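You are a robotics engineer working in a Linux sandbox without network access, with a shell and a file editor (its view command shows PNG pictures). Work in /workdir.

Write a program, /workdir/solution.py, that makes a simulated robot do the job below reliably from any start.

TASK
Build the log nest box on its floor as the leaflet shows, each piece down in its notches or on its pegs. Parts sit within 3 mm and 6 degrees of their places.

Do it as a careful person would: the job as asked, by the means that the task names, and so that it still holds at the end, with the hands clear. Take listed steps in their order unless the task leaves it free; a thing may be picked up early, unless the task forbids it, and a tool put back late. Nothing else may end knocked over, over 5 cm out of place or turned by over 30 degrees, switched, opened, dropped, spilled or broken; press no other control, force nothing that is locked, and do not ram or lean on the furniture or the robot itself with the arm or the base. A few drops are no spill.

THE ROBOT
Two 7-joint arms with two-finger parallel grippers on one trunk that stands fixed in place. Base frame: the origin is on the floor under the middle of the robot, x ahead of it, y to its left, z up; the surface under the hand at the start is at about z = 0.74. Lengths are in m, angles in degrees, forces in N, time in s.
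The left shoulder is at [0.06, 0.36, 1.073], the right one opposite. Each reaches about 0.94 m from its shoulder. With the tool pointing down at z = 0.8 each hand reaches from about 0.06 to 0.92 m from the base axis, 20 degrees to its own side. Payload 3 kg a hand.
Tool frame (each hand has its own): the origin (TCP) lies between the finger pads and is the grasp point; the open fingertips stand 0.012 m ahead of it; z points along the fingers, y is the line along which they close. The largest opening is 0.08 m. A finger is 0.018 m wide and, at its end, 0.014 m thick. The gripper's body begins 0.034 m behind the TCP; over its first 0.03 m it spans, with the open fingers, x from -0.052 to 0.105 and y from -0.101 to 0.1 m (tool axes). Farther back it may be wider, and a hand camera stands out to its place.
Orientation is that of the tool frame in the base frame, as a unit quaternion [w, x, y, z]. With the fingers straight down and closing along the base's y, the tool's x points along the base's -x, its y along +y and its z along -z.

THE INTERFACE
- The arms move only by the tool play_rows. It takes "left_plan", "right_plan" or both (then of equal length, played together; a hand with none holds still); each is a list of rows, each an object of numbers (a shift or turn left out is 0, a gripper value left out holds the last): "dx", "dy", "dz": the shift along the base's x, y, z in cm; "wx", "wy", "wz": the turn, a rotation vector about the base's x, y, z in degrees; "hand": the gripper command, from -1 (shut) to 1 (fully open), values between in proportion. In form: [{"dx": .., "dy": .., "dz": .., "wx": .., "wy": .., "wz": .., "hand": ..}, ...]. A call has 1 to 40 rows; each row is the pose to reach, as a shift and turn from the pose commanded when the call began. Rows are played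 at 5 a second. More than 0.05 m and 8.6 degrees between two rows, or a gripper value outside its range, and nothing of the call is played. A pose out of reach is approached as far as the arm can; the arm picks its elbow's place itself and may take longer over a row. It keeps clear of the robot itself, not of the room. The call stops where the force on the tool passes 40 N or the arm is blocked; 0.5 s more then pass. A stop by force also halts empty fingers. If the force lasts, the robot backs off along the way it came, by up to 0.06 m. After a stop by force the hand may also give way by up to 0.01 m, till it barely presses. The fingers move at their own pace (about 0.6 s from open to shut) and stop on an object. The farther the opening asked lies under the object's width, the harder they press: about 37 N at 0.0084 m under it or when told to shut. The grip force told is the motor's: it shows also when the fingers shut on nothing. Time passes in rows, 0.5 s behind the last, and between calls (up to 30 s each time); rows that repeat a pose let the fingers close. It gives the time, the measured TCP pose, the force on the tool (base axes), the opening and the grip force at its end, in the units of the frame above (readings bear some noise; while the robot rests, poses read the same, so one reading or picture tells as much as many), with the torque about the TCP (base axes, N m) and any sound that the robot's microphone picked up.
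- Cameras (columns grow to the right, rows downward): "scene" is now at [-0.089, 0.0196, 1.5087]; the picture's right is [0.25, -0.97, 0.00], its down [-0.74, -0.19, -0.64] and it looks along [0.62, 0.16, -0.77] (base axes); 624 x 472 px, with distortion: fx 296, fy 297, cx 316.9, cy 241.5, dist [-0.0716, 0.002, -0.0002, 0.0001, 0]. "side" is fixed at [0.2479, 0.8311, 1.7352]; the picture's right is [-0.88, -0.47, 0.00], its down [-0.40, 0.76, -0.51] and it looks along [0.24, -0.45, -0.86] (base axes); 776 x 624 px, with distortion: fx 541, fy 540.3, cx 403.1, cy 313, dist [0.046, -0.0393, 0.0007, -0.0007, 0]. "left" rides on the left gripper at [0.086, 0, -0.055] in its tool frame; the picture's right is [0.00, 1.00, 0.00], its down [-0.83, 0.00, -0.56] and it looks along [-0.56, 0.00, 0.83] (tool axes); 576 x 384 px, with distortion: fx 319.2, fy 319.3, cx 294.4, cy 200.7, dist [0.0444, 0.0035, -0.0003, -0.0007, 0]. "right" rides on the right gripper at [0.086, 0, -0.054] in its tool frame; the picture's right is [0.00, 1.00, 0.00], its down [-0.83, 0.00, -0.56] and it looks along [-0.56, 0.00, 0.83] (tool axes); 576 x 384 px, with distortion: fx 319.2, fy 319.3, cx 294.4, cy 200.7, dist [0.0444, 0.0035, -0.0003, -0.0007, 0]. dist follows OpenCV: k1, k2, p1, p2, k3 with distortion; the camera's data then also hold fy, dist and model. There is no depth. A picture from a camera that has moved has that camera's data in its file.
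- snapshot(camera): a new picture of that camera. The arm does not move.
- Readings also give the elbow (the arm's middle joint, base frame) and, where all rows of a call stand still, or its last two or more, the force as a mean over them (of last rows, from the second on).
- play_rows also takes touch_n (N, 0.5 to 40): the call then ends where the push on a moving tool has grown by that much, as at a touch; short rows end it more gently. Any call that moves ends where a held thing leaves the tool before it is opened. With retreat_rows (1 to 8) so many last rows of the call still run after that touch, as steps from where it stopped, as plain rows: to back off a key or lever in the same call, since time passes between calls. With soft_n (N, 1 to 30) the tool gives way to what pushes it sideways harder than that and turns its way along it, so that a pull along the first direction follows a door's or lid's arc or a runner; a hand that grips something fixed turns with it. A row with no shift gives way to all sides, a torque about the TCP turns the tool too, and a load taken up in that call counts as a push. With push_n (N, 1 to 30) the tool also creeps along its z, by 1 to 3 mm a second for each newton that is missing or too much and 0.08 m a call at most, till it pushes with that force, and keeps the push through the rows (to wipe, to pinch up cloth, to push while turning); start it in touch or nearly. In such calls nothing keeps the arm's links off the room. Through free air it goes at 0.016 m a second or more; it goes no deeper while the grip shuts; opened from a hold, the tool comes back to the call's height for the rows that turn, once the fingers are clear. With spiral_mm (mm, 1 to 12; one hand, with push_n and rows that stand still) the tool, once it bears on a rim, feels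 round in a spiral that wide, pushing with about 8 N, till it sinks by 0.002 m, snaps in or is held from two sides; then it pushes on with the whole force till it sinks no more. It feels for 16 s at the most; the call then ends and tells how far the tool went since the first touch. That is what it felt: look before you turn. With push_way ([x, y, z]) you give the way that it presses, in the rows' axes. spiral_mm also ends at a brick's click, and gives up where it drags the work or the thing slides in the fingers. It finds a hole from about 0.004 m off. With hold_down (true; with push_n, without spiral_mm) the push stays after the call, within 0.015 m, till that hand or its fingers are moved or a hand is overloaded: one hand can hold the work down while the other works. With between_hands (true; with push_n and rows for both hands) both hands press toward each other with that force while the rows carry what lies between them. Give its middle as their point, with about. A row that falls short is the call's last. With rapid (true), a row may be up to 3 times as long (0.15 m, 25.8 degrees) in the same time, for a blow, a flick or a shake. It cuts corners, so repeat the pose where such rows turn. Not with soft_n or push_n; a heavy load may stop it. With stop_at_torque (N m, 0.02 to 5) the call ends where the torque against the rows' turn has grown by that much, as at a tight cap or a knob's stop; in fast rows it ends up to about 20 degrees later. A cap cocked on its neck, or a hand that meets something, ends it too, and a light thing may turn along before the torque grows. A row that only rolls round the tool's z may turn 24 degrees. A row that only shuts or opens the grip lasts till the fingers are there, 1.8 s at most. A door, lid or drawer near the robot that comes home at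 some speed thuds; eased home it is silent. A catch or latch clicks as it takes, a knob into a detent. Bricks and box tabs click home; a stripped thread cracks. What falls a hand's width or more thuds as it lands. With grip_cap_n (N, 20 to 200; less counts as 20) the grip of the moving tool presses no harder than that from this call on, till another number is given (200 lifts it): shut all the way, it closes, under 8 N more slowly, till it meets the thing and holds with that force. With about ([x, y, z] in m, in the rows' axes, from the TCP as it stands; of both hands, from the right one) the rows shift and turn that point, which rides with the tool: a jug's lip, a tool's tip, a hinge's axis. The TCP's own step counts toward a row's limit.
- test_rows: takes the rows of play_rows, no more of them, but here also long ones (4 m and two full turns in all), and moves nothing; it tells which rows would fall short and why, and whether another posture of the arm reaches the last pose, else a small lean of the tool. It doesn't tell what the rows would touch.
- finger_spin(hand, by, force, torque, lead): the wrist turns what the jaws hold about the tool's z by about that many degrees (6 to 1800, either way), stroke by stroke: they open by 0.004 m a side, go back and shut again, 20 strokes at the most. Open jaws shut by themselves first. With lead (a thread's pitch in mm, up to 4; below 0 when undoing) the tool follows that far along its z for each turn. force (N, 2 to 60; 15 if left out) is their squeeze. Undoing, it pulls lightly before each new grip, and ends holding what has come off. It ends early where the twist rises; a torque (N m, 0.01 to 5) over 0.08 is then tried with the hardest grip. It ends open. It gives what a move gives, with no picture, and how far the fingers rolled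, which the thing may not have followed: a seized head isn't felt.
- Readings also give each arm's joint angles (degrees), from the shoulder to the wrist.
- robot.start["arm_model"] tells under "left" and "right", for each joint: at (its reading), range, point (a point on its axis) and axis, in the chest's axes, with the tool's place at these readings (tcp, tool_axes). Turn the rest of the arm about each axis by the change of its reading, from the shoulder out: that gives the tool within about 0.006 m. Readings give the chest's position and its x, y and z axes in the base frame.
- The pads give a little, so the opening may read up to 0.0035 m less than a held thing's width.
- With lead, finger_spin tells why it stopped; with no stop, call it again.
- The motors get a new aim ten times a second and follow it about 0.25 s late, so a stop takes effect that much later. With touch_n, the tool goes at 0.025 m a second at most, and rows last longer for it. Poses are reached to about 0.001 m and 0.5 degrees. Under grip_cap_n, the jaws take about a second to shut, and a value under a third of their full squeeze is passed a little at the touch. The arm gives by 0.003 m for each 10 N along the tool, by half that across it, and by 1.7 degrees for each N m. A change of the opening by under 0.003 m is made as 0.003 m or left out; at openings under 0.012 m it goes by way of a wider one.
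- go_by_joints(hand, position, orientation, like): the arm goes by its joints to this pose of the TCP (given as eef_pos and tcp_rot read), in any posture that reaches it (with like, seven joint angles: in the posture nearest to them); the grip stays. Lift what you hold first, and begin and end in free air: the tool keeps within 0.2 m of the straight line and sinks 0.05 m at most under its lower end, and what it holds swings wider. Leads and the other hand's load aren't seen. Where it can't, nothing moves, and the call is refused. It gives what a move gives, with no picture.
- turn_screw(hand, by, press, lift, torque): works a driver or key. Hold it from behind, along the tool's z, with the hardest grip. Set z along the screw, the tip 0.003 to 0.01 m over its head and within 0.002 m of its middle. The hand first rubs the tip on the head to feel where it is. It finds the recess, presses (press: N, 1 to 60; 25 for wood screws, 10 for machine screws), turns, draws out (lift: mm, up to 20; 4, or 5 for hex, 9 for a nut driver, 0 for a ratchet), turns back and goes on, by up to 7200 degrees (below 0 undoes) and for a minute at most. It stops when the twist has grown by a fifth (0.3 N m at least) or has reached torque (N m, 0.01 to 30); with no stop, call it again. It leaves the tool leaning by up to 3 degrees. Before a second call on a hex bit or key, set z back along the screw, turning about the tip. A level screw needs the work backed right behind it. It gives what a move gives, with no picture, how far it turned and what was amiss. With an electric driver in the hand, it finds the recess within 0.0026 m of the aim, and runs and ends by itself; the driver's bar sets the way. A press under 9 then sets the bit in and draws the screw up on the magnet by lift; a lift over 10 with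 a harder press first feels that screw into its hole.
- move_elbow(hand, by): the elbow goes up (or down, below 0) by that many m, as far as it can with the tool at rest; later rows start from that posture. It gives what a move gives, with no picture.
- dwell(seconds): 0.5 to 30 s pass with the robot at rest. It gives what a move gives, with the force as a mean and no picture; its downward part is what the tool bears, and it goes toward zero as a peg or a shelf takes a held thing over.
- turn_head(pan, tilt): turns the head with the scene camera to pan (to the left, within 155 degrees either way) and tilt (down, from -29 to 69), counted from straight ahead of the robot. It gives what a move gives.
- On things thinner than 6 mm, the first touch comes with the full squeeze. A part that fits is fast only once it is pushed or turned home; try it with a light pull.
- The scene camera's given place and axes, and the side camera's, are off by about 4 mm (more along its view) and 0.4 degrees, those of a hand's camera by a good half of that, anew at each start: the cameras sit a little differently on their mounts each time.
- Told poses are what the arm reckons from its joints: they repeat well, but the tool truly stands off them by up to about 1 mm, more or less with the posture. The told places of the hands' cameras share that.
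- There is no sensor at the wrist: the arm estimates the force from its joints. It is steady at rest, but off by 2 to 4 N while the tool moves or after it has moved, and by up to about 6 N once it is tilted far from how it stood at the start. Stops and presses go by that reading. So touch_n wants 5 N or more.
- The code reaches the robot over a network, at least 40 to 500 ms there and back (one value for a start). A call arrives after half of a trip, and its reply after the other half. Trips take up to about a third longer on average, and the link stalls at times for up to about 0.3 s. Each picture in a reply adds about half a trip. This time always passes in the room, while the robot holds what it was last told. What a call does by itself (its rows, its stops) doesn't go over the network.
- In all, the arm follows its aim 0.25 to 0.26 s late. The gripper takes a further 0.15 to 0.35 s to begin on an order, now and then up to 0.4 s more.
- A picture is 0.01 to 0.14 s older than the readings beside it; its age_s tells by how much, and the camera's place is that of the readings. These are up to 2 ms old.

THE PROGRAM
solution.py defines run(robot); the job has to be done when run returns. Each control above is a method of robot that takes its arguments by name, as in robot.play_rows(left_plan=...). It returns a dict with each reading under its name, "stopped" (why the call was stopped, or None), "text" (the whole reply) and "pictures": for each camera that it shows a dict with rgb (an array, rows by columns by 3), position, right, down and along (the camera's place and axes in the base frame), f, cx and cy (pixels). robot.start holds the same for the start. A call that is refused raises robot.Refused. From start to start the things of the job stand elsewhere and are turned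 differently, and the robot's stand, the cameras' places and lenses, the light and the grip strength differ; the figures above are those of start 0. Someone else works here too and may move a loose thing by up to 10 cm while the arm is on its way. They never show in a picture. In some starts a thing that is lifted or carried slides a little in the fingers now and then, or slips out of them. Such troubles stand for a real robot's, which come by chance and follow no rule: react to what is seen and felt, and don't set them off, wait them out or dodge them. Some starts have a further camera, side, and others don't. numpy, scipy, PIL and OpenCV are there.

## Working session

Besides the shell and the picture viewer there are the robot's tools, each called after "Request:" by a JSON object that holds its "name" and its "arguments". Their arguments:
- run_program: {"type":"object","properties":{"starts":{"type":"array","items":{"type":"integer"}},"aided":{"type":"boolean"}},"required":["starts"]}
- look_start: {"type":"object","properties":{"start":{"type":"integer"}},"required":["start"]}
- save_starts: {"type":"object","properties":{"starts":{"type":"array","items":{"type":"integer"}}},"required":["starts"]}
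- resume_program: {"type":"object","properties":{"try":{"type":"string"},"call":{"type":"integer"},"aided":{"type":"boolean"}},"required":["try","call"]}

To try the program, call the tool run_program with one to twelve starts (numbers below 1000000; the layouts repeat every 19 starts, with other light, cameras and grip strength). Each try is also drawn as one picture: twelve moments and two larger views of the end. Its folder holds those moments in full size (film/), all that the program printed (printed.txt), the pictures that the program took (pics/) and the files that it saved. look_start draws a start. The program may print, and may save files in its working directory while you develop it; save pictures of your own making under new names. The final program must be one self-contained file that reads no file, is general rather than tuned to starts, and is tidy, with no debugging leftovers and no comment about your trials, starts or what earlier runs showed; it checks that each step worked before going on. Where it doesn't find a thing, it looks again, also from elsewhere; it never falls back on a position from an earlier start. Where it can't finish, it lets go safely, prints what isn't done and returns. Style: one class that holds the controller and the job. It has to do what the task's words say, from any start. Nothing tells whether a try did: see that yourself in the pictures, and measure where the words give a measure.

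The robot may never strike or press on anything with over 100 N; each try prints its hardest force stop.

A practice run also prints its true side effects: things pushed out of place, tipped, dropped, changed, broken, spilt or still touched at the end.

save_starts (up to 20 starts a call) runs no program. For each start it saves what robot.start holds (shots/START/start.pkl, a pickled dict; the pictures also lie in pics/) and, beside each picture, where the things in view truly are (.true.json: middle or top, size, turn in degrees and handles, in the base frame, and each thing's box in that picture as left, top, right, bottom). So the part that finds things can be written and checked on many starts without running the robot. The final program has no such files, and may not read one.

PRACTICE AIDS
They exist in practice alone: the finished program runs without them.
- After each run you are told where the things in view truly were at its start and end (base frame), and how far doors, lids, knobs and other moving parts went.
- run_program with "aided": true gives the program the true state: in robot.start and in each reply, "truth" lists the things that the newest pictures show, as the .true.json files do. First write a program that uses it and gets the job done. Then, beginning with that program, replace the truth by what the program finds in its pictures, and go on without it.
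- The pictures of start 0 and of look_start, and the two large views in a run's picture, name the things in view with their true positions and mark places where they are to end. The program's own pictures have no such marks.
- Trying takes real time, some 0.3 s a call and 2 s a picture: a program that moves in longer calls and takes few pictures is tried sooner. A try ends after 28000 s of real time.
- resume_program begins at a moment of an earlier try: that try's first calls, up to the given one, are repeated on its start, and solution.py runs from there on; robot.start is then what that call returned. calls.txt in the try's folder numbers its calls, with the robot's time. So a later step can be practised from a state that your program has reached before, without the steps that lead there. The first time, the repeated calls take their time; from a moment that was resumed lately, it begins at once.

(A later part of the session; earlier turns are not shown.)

View /workdir/v/a.png

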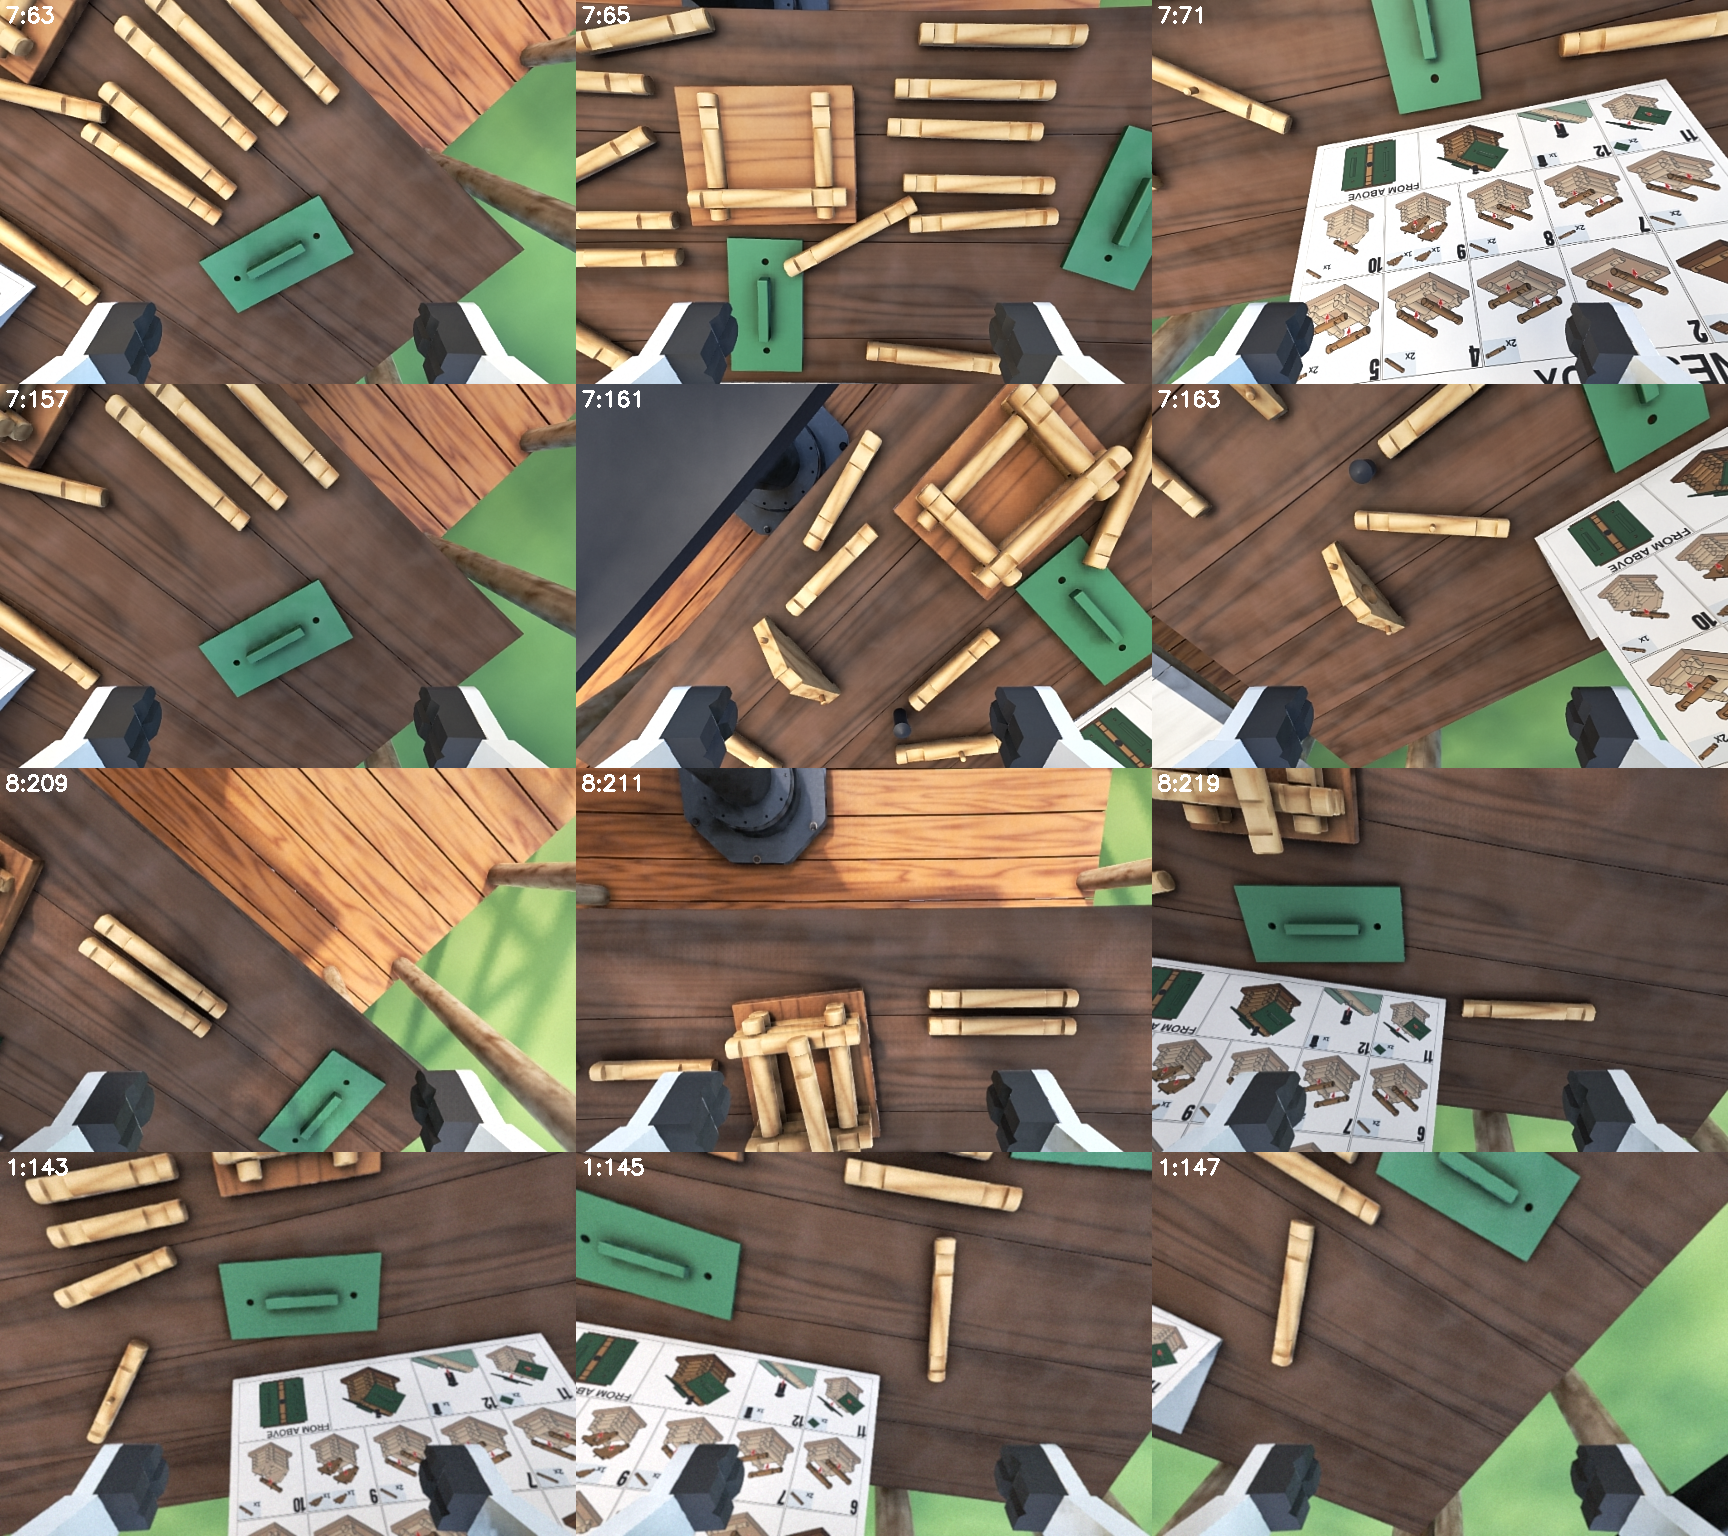

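```bash
cd /workdir; wc -l src/*.py; cat src/a_shapes.py src/b_vision.py
```

```text
  198 src/a_shapes.py
  307 src/b_vision.py
   69 src/c_arm.py
  174 src/d_job.py
  317 src/e_job.py
   75 src/z_dev.py
 1140 total
"""Builds the log nest box of the leaflet with two arms and their hand cameras.

Poses are 4 x 4 matrices in the base frame, in metres; shapes are drawn in millimetres.
"""
from functools import cache
from itertools import islice, product
from types import SimpleNamespace as Record

import cv2
import numpy as np
from numpy.linalg import inv, norm
from scipy.ndimage import gaussian_filter1d
from scipy.spatial import ConvexHull, cKDTree
from scipy.spatial.transform import Rotation

MM = 1e-3
TABLE = 0.74
HANDS = ("left", "right")


# ---------------------------------------------------------------- poses

def frame(x=0.0, y=0.0, z=0.0, yaw=0.0, pitch=0.0, roll=0.0):
    pose = np.eye(4)
    pose[:3, :3] = Rotation.from_euler("ZYX", [yaw, pitch, roll], degrees=True).as_matrix()
    pose[:3, 3] = x, y, z
    return pose


def twist(motion):
    """The pose made of a shift and a rotation vector."""
    pose = frame(*motion[:3])
    pose[:3, :3] = Rotation.from_rotvec(motion[3:]).as_matrix()
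    return pose


def untwist(pose):
    return np.r_[pose[:3, 3], Rotation.from_matrix(pose[:3, :3]).as_rotvec()]


def apply(pose, points):
    return points @ pose[:3, :3].T + pose[:3, 3]


def apart(a, b):
    """Distance and angle (degrees) between two poses."""
    motion = untwist(inv(a) @ b)
    return norm(motion[:3]), np.degrees(norm(motion[3:]))


def spread(x, y, z, roll, pitch, yaw):
    """How far a pose may be off along and about its own axes, from mm and degrees."""
    return np.r_[np.multiply([x, y, z], MM), np.radians([roll, pitch, yaw])]


# ---------------------------------------------------------------- shapes

def box(x0, x1, y0, y1, z0, z1):
    return np.array([[[x0, y0, z], [x1, y0, z], [x1, y1, z], [x0, y1, z]] for z in (z0, z1)], float)


def lathe(*profile):
    angle = np.linspace(0, 2 * np.pi, 20, endpoint=False)
    return np.array([np.c_[r * np.cos(angle), r * np.sin(angle), 0 * angle + z] for r, z in profile])


def prism(section, half_depth):
    """An outline in x and z, drawn out along y."""
    return np.array([[(x, y, z) for x, z in section] for y in (-half_depth, half_depth)], float)


def peg(height):
    return lathe((3.75, 0), (3.75, height - 1.3), (2.5, height))


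def log_body(length, notch, half=False):
    """Rings of a notched log along x, and the convex solids that fill it."""
    z = np.array([0, 3, 5.5, 7.5, 9, 10, 10.6, 10.9, 11])
    y = (11 ** 3 - z ** 3) ** (1 / 3)
    y, z = np.r_[y, -y[-2::-1]], np.r_[z, z[-2::-1]]
    if not half:
        y, z = np.r_[y, -y[1:-1]], np.r_[z, -z[1:-1]]
    cut = np.clip(z, -5.5, 5.5)
    flare, flat = abs(z - cut) * 2 / 5.5, 0 * z
    end = [(notch - 11.35 - flare, y, z), (notch - 11.35 + flat, y, cut), (notch + 11.35 + flat, y, cut),
           (notch + 11.35 + flare, y, z), (length / 2 - 1.5 + flat, y, z), (length / 2 + flat, 0.86 * y, 0.86 * z)]
    end = np.transpose(end, (0, 2, 1))
    rings = np.concatenate([end[::-1] * [-1, 1, 1], end])
    coarse = rings[:, ::2]
    return rings, [coarse[[0, 2]], coarse[[3, 8]], coarse[[5, 6]], coarse[[9, 11]]]


def edge_samples(rings, step):
    """Points on the edges of a lofted body: place, direction and the normals of the two faces."""
    after = np.roll(rings, -1, axis=1)
    caps = [np.broadcast_to(np.cross(a, b).sum(0), rings[:1].shape)
            for a, b in ((after[0], rings[0]), (rings[-1], after[-1]))]
    faces = np.concatenate([caps[0], np.cross(after[:-1] - rings[1:], after[1:] - rings[:-1]), caps[1]])
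    faces *= np.sign(caps[1][0, 0] @ (rings[-1] - rings[0]).mean(0))
    faces /= norm(faces, axis=2, keepdims=True) + 1e-9
    pairs = ((rings, rings[:-1]), (after, rings[1:]), (faces[:-1], faces[1:-1]),
             (faces[1:], np.roll(faces[1:-1], 1, axis=1)))
    start, end, one, other = (np.vstack([a.reshape(-1, 3), b.reshape(-1, 3)]) for a, b in pairs)
    length = norm(end - start, axis=1)
    real = (length > 1e-3) & (norm(one, axis=1) * norm(other, axis=1) > 0.5) & ((one * other).sum(1) < 0.99999)
    count = np.ceil(length / step).astype(int) * real
    i = np.repeat(np.arange(len(count)), count)
    share = (np.arange(len(i)) - (count.cumsum() - count)[i] + 0.5) / count[i]
    along = (end - start)[i]
    return (start[i] + along * share[:, None]) * MM, along / count[i, None] * MM, one[i], other[i]


def make_shape(bodies, solids, step=2.5):
    """Edge samples for fitting, convex solids for hiding, and a cloud of surface points for clearances."""
    points, pieces, one, other = map(np.vstack, zip(*(edge_samples(rings, step) for rings in bodies)))
    low, high = points.min(0), points.max(0)
    hulls = [ConvexHull(s.reshape(-1, 3) * MM) for s in (box(*np.c_[low, high].ravel() / MM), *solids)]
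    planes = [np.unique(hull.equations.round(7), axis=0) for hull in hulls]
    blend = np.array([(i, j, 30 - i - j) for i in range(31) for j in range(31 - i)]) / 30
    skin = np.vstack([points] + [(blend @ hull.points[hull.simplices]).reshape(-1, 3) for hull in hulls[1:]])
    _, sparse = np.unique(np.round(skin / (2.2 * step * MM)) @ [1e6, 1e3, 1], return_index=True)
    return Record(points=points, pieces=pieces, normals=(one, other), sharp=(one * other).sum(1) < 0.8,
                  low=low, high=high, bounds=planes[0], solids=planes[1:], cloud=skin[sparse])


def make_shapes():
    long, long_solids = log_body(188, 66)
    short, short_solids = log_body(152, 48)
    spike = peg(14) + [0, 0, 11]

    board = box(-105, 105, -85, 85, 0, 20)
    sill, sill_solids = log_body(152, 48, half=True)
    sills = [[s[..., [1, 0, 2]] + [x, 0, 20] for x in (-66, 66)] for s in (sill, *sill_solids)]

    side = [(34.4, 0), (36.65, 5.5), (59.35, 5.5), (61.6, 0), (76, 0), (76, 12.7), (13.3, 61.6), (12.2, 61.6), (11.4, 56)]
    gable = prism(side + [(-x, z) for x, z in side[::-1]], 11)
    slope, pin = gable[:, [1, 2, 5, 6, 8]], apply(frame(52.7, 0, 30.8, pitch=38), peg(12.3))
    pins = [pin, pin * [-1, 1, 1]]

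    panel = [box(-98, 98, -50, 50, 0, 6), box(-45, 45, -7, 7, 6, 19.5)]
    holes = [lathe((4.9, 0), (4.9, 6)) + [x, 0, 0] for x in (-66, 66)]
    chimney = lathe((10, 0), (10, 34), (12.5, 34.1), (12.5, 36), (0.3, 43.5))
    stand = prism([(0, 0), (125, 270), (250, 0)], 210)
    return {
        "floor": make_shape([board, *sills[0]], [board, *sum(sills[1:], [])]),
        "long log": make_shape([long], long_solids),
        "short log": make_shape([short], short_solids),
        "ridge": make_shape([long, spike], [*long_solids, spike]),
        "gable": make_shape([gable, *pins], [gable[:, [0, 8, 9, 17]], slope, slope * [-1, 1, 1], *pins]),
        "roof": make_shape(panel + holes, panel),
        "chimney": make_shape([chimney], [chimney[:2], chimney[2:]], step=1.5),
        "leaflet": make_shape([stand], [stand], step=5),
    }


SHAPES = make_shapes()


def make_part(kind, pose):
    return Record(kind=kind, shape=SHAPES[kind], pose=pose)


def resting(kind, x, y, yaw):
    """The pose of a part that stands upright on the table."""
    return frame(x, y, TABLE - SHAPES[kind].low[2], yaw)


def heading(pose):
    return np.degrees(np.arctan2(pose[1, 0], pose[0, 0]))


def cloud_of(parts):
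    return np.vstack([np.zeros((0, 3))] + [apply(part.pose, part.shape.cloud) for part in parts])


def without(parts, *left_out):
    return [part for part in parts if all(part is not other for other in left_out)]


def distance(part, other):
    return norm((part.pose - other.pose)[:2, 3])


def leaflet_steps():
    """The pieces in the leaflet's order, each with its place in the floor's frame."""
    steps = []
    for course in range(7):
        z = (31 + 11 * course) * MM
        for side in (-1, 1):
            steps.append(("short log", frame(side * 66 * MM, 0, z, 90)) if course % 2 else
                         ("long log", frame(0, side * 48 * MM, z)))
    steps += [("gable", frame(side * 66 * MM, 0, 97 * MM, 90)) for side in (-1, 1)]
    steps += [("ridge", frame(z=158.5 * MM))]
    steps += [("roof", frame(0, side * 52.7 * MM, 127.8 * MM, roll=-side * 38)) for side in (-1, 1)]
    return steps + [("chimney", frame(z=169.5 * MM))]


STEPS = leaflet_steps()


# ---------------------------------------------------------------- fitting shapes to pictures

def make_view(picture, hand, tool, width):
    """A hand camera's picture with its lens, its told place and the pixels that the fingers leave free."""
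    told = np.eye(4)
    told[:3] = np.transpose([picture[key] for key in ("right", "down", "along", "position")])
    told = twist(untwist(told))
    view = Record(hand=hand, told=told, pose=told, rgb=np.asarray(picture["rgb"]),
                  focal=np.array([picture["f"], picture.get("fy", picture["f"])]),
                  centre=np.array([picture["cx"], picture["cy"]]), dist=picture.get("dist", np.zeros(5)))
    view.light = (view.rgb / np.float32(255)) ** 1.5
    view.free = np.ones(view.rgb.shape[:2], np.uint8)
    gap = width / MM / 2
    for side, (thick, top, tip) in product((-1, 1), ((17, -8, 13), (32, -36, -8))):
        finger = box(-11, 11, side * (gap - 1), side * (gap + thick), top, tip).reshape(-1, 3) * MM
        corners = project(view, apply(tool, finger)).astype(np.int32)
        cv2.fillConvexPoly(view.free, cv2.convexHull(corners), 0)
    return view


def shrunk(view):
    """The view at half its size, for things so near that their edges are soft."""
    light = cv2.resize(cv2.GaussianBlur(view.light, (0, 0), 0.5), None, fx=0.5, fy=0.5, interpolation=cv2.INTER_AREA)
    return Record(**{**vars(view), "light": light, "free": view.free[::2, ::2],
                     "focal": view.focal / 2, "centre": view.centre / 2 - 0.25})


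def project(view, points):
    """Pixels of points; what lies behind the camera or far aside lands outside the picture."""
    local = apply(inv(view.pose), points)
    x, y = (np.clip(local[..., i] / np.maximum(local[..., 2], 1e-6), -1.5, 1.5) for i in (0, 1))
    k1, k2, p1, p2, k3 = view.dist
    r = x * x + y * y
    gain = 1 + r * (k1 + r * (k2 + r * k3))
    bent = [x * gain + 2 * p1 * x * y + p2 * (r + 2 * x * x), y * gain + 2 * p2 * x * y + p1 * (r + 2 * y * y)]
    return np.stack(bent, -1) * view.focal + view.centre


def sample(image, pixels, outside=None):
    mode = cv2.BORDER_REPLICATE if outside is None else cv2.BORDER_CONSTANT
    return cv2.remap(image, pixels.astype(np.float32), None, cv2.INTER_LINEAR, borderMode=mode, borderValue=outside)


def pierces(planes, eye, points):
    """Whether the lines from the eye to the points pass through a convex solid."""
    near, far = (p @ planes[:, :3].T + planes[:, 3] + 0.2 * MM for p in (points, eye))
    with np.errstate(divide="ignore", invalid="ignore"):
        cross = near / (near - far)
    enter = np.where(near > 0, np.where(far <= 0, cross, np.inf), 0).max(1)
    leave = np.where(far > 0, np.where(near <= 0, cross, -np.inf), 1).min(1)
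    return enter < leave


def in_sight(view, points, scene):
    """Indices of the points that lie in the picture, hidden by neither a finger nor a part of the scene."""
    pixels = project(view, points)
    i = np.flatnonzero(((pixels > 4) & (pixels < np.subtract(view.free.shape[::-1], 5))).all(1))
    i = i[view.free[pixels[i, 1].astype(int), pixels[i, 0].astype(int)] > 0]
    for part in scene:
        into = inv(part.pose)
        eye, local = apply(into, view.pose[:3, 3]), apply(into, points[i])
        near = np.flatnonzero(pierces(part.shape.bounds, eye, local))
        if len(near):
            i = np.delete(i, near[np.any([pierces(s, eye, local[near]) for s in part.shape.solids], 0)])
    return i


def outline(view, part, scene):
    """Indices of the part's edge samples that should show as edges in the picture."""
    shape = part.shape
    sight = apply(inv(part.pose), view.pose[:3, 3]) - shape.points
    one, other = ((normals * sight).sum(1) > 0 for normals in shape.normals)
    i = np.flatnonzero((one != other) | (one & shape.sharp))
    return i[in_sight(view, apply(part.pose, shape.points[i]), [part] + [p for p in scene if p is not part])]


def find_edges(view, points, pieces, radius):
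    """Looks across each projected edge piece for the picture's edge."""
    pixels = project(view, points)
    along = project(view, points + pieces / 2) - project(view, points - pieces / 2)
    length = norm(along, axis=1) + 1e-9
    along /= length[:, None]
    across = along[:, ::-1] * [1, -1]
    steps = np.arange(-radius - 2, radius + 2.1, 0.5)
    lines = pixels[:, None] + across[:, None] * steps[:, None]
    profile = sum(sample(view.light, lines + k * along[:, None]) for k in (-1, 0, 1)) / 3
    slope = 2 * norm(gaussian_filter1d(profile, 1.4, axis=1, order=1), axis=2)
    peaks = (slope >= np.roll(slope, 1, 1)) & (slope > np.roll(slope, -1, 1)) & (abs(steps) <= radius)
    best = np.clip((peaks * slope * np.exp(-(steps / radius) ** 2)).argmax(1), 1, len(steps) - 2)
    row = np.arange(len(points))
    before, peak, after = (slope[row, best + k] for k in (-1, 0, 1))
    offset = steps[best] + 0.25 * np.clip((before - after) / np.minimum(before - 2 * peak + after, -1e-9), -1, 1)
    contrast = peak / (profile[row, best].mean(1) + 0.08) * peaks.any(1)
    gradient = np.stack([((project(view, points + d) - pixels) * across).sum(1) for d in np.eye(3) * 1e-5], 1) / 1e-5
    return Record(offset=offset, strength=np.clip((contrast - 0.03) / 0.12, 0, 1),
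                  share=np.minimum(length / 4, 1), gradient=gradient)


def leverage(pose, points, gradient):
    """How the edge offsets change when the points move with a twist of that pose."""
    local = gradient @ pose[:3, :3]
    return np.c_[local, np.cross(apply(inv(pose), points), local)]


def fit(views, bodies, scene, radii, mounts=None):
    """Moves bodies till their edges lie on those in the pictures, searching within ever smaller radii (pixels).

    A body is a list of parts that move as one, with the spread of its first part's pose.
    Given the cameras' mounts, it corrects these too.
    """
    spreads = [s for _, s in bodies]
    moved = np.zeros((len(bodies), 6))
    if mounts:
        spreads += [spread(3, 3, 3, 0.3, 0.3, 0.3)] * len(HANDS) + [spread(0.3, 0.3, 0.3, 0.03, 0.03, 0.03)] * len(views)
        moved = np.vstack([moved, [untwist(mounts[hand]) for hand in HANDS], np.zeros((len(views), 6))])
    trust = 1 / np.concatenate(spreads) ** 2
    for turn, radius in enumerate(radii):
        if turn % 3 == 0:
            shown = [[[(part, outline(view, part, scene)) for part in parts] for parts, _ in bodies] for view in views]
        blocks = []
        for (v, view), (b, (parts, _)) in product(enumerate(views), enumerate(bodies)):
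            points = np.vstack([apply(p.pose, p.shape.points[i]) for p, i in shown[v][b]])
            if len(points) < 8:
                continue
            edges = find_edges(view, points, np.vstack([p.shape.pieces[i] @ p.pose[:3, :3].T for p, i in shown[v][b]]), radius)
            slots, effect = [b], leverage(parts[0].pose, points, edges.gradient)
            if mounts:
                slots += [len(bodies) + HANDS.index(view.hand), len(bodies) + len(HANDS) + v]
                effect = np.hstack([effect, np.tile(-leverage(view.pose, points, edges.gradient), 2)])
            blocks.append((np.add.outer(np.multiply(slots, 6), range(6)).ravel(), effect, edges))
        step = np.zeros(moved.size)
        for power in (0, 1, 1, 2, 2, 2):
            matrix, pull = np.diag(trust), -trust * moved.ravel()
            for columns, effect, edges in blocks:
                miss = (edges.offset - effect @ step[columns]) / max(0.5, radius / 4)
                weighted = effect.T * edges.strength * edges.share / (1 + miss ** 2) ** power / max(1, radius / 3) ** 2
                matrix[np.ix_(columns, columns)] += weighted @ effect
                pull[columns] += weighted @ edges.offset
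            step = np.linalg.solve(matrix, pull)
        moved += step.reshape(-1, 6)
        for (parts, _), motion in zip(bodies, step.reshape(-1, 6)):
            shift = parts[0].pose @ twist(motion) @ inv(parts[0].pose)
            for part in parts:
                part.pose = shift @ part.pose
        if mounts:
            mounts.update(zip(HANDS, map(twist, moved[len(bodies):])))
            for view, drift in zip(views, moved[-len(views):]):
                view.pose = view.told @ mounts[view.hand] @ twist(drift)


def agreement(views, part, scene, among=None):
    """The share of the part's visible edges (or of some among them) that the pictures bear out, and their amount."""
    found = total = 0.0
    for view in views:
        i = outline(view, part, scene)
        i = i if among is None else i[among[i]]
        if len(i):
            edges = find_edges(view, apply(part.pose, part.shape.points[i]), part.shape.pieces[i] @ part.pose[:3, :3].T, 2)
            found += (edges.share * edges.strength * (abs(edges.offset) < 1.3)).sum()
            total += edges.share.sum()
    return found / max(total, 1.0), total


# ---------------------------------------------------------------- finding parts on the table

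CELL = 2 * MM
GRID = np.stack(np.meshgrid(np.arange(0.12, 1.1, CELL), np.arange(-0.7, 1.08, CELL), indexing="ij"), -1)


def grid_at(height):
    return np.dstack([GRID, np.full(GRID.shape[:2], TABLE + height * MM)])


def ramp(values, zero, one):
    return np.clip((values - zero) / (one - zero), 0, 1)


def colours(view):
    """How much each pixel looks like wood, roof, chimney, paper and bare table, judged against the table's colour."""
    tone = np.log(cv2.GaussianBlur(view.rgb.astype(np.float32), (0, 0), 0.7) + 8)
    middle = project(view, grid_at(0)[70:400:4, 130:750:4])
    spots = sample(tone, middle)[sample(view.free, middle, 0) > 0]
    tone -= np.median(spots[spots[:, 1] < np.percentile(spots[:, 1], 60)], axis=0)
    bright, red, blue = tone[..., 1], tone[..., 0] - tone[..., 1], tone[..., 2] - tone[..., 1]
    return {
        "wood": ramp(bright - 2 * blue, 0.4, 0.8) * ramp(red, -0.45, -0.3) * ramp(blue, 0.14, 0.06),
        "green": ramp(red, -0.3, -0.5) * ramp(blue, -0.3, -0.15),
        "black": ramp(blue - red, 0.15, 0.35) * ramp(bright, 0.6, 0.3) * ramp(red, -0.6, -0.45),
        "paper": cv2.morphologyEx(ramp(bright, 0.5, 0.8) * ramp(blue, -0.02, 0.08), cv2.MORPH_CLOSE, np.ones((7, 7))),
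        "bare": ramp(np.hypot(red, blue), 0.22, 0.14) * ramp(bright, 0.8, 0.6),
    }


def plan_of(views, colour, height):
    """A map of that colour on the level at that height (mm), from all views, the steep ones counting most."""
    points = grid_at(height)
    total, weights = np.zeros(GRID.shape[:2], np.float32), np.full(GRID.shape[:2], 1e-6, np.float32)
    for view in views:
        pixels, sight = project(view, points), view.pose[:3, 3] - points
        weight = sample(view.free, pixels, 0) * (sight[..., 2] / norm(sight, axis=2)) ** 8
        total += weight * sample(view.colours[colour], pixels)
        weights += weight
    return total / weights


def stencil(half_length, half_width, yaw):
    """A filter that answers to a filled rectangle (mm) with an empty surround."""
    reach = int((np.hypot(half_length, half_width) + 10) * MM / CELL)
    x, y = np.mgrid[-reach:reach + 1, -reach:reach + 1] * CELL / MM
    c, s = np.cos(np.radians(yaw)), np.sin(np.radians(yaw))
    u, v = abs(c * x + s * y) - half_length, abs(c * y - s * x) - half_width
    zones = (np.maximum(u, v) < -1, (abs(v - 6) < 3) & (u < 0), (abs(u - 6) < 3) & (v < 0))
    return sum(weight * zone / zone.sum() for weight, zone in zip((1, -0.5, -0.5), zones)).astype(np.float32)


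# kind: colour, and sections as (height, half length, half width, weight)
SECTIONS = {
    "floor": ("wood", [(15, 105, 85, 1)]),
    "long log": ("wood", [(13, 94, 11, 1)]),
    "short log": ("wood", [(13, 76, 11, 1)]),
    "gable": ("wood", [(13, 76, 11, 0.5), (44, 38, 11, 0.7)]),
    "roof": ("green", [(6, 98, 50, 1)]),
    "chimney": ("black", [(13, 8, 8, 0.5), (36, 10, 10, 0.5)]),
}


def candidates(views, kinds, least):
    """Likely upright parts of these kinds, the likeliest first."""
    plans = {key: plan_of(views, *key) for key in {(SECTIONS[k][0], s[0]) for k in kinds for s in SECTIONS[k][1]}}
    found = []
    for kind in kinds:
        colour, sections = SECTIONS[kind]
        best, yaws = np.zeros(GRID.shape[:2], np.float32), np.zeros(GRID.shape[:2])
        for yaw in range(0, 180, 180 if kind == "chimney" else 4):
            score = sum(weight * cv2.filter2D(plans[colour, height], -1, stencil(length, width, yaw))
                        for height, length, width, weight in sections)
            yaws[score > best] = yaw
            best = np.maximum(best, score)
        for i, j in np.argwhere((best > least) & (best == cv2.dilate(best, np.ones((15, 15))))):
            found.append((best[i, j], make_part(kind, resting(kind, *GRID[i, j], yaws[i, j]))))
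    return [part for _, part in sorted(found, key=lambda pair: -pair[0])]


def overlaps(part, others):
    """Whether a good share of the part stands on the ground plan of the others."""
    for other in others:
        local = apply(inv(other.pose), cloud_of([part]))[:, :2]
        if ((local > other.shape.low[:2] - 4 * MM) & (local < other.shape.high[:2] + 4 * MM)).all(1).mean() > 0.3:
            return True
    return False


def hull_of(mask, share):
    """The convex hull of a map's larger patches."""
    rims = cv2.findContours(mask.astype(np.uint8), cv2.RETR_EXTERNAL, cv2.CHAIN_APPROX_SIMPLE)[0]
    if not rims:
        raise RuntimeError("the table or the leaflet was not seen")
    least = share * max(map(cv2.contourArea, rims))
    points = np.vstack([rim for rim in rims if cv2.contourArea(rim) >= least])
    return cv2.fillConvexPoly(np.zeros(mask.shape, np.float32), cv2.convexHull(points), 1)


def find_ground(views):
    """A map of the table's top."""
    return hull_of(cv2.morphologyEx(plan_of(views, "bare", 0), cv2.MORPH_OPEN, np.ones((25, 25))) > 0.6, 0.15)


def find_leaflet(views, ground):
    """The leaflet on its stand, from the two near corners of its bright patch."""
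    paper = GRID[hull_of(plan_of(views, "paper", 2) * ground > 0.5, 0.2) > 0]
    right, left = (paper[(paper @ [1, side * 0.6]).argmin()] for side in (1, -1))
    x, y = left - right
    return make_part("leaflet", resting("leaflet", *(left + right) / 2, np.degrees(np.arctan2(-x, y))))


def cells(points):
    return tuple(np.clip(np.round((points[..., :2] - GRID[0, 0]) / CELL), 0, np.subtract(GRID.shape[:2], 1)).astype(int).T)


def likeness(views, part, scene):
    """How well the pictures bear out a part: its lengthwise edges and the others count alike."""
    lengthwise = abs(part.shape.pieces[:, 0]) > 0.99 * norm(part.shape.pieces, axis=1)
    shares = [agreement(views, part, scene, among) for among in (lengthwise, ~lengthwise)]
    return np.mean([share for share, amount in shares if amount > 4] or [0])


def search(views, part, scene, wide, narrow, tries):
    """Fits a part from its expected pose and from others strewn widely about it, and keeps the likeliest fit."""
    expected, coarse, fits = part.pose, [shrunk(view) for view in views], []
    for k, offset in enumerate(np.random.default_rng(0).normal(size=(tries, 6)) * wide):
        part.pose = expected @ twist(offset * (k > 0))
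        if k > 0:
            fit(coarse, [([part], wide)], scene, (8, 6, 4, 3))
        fit(views, [([part], narrow)], scene, (5, 3, 2, 2))
        fits.append((likeness(views, part, scene) - 0.03 * norm(untwist(inv(expected) @ part.pose) / wide), part.pose))
    score, part.pose = max(fits, key=lambda pair: pair[0])
    return score


def best_views(views, part, count=5):
    """The views that show most of a part."""
    def shown(view):
        points = cloud_of([part])[::10]
        return len(in_sight(view, points, [])) / norm(view.pose[:3, 3] - points.mean(0))
    return sorted(views, key=shown)[-count:]
```

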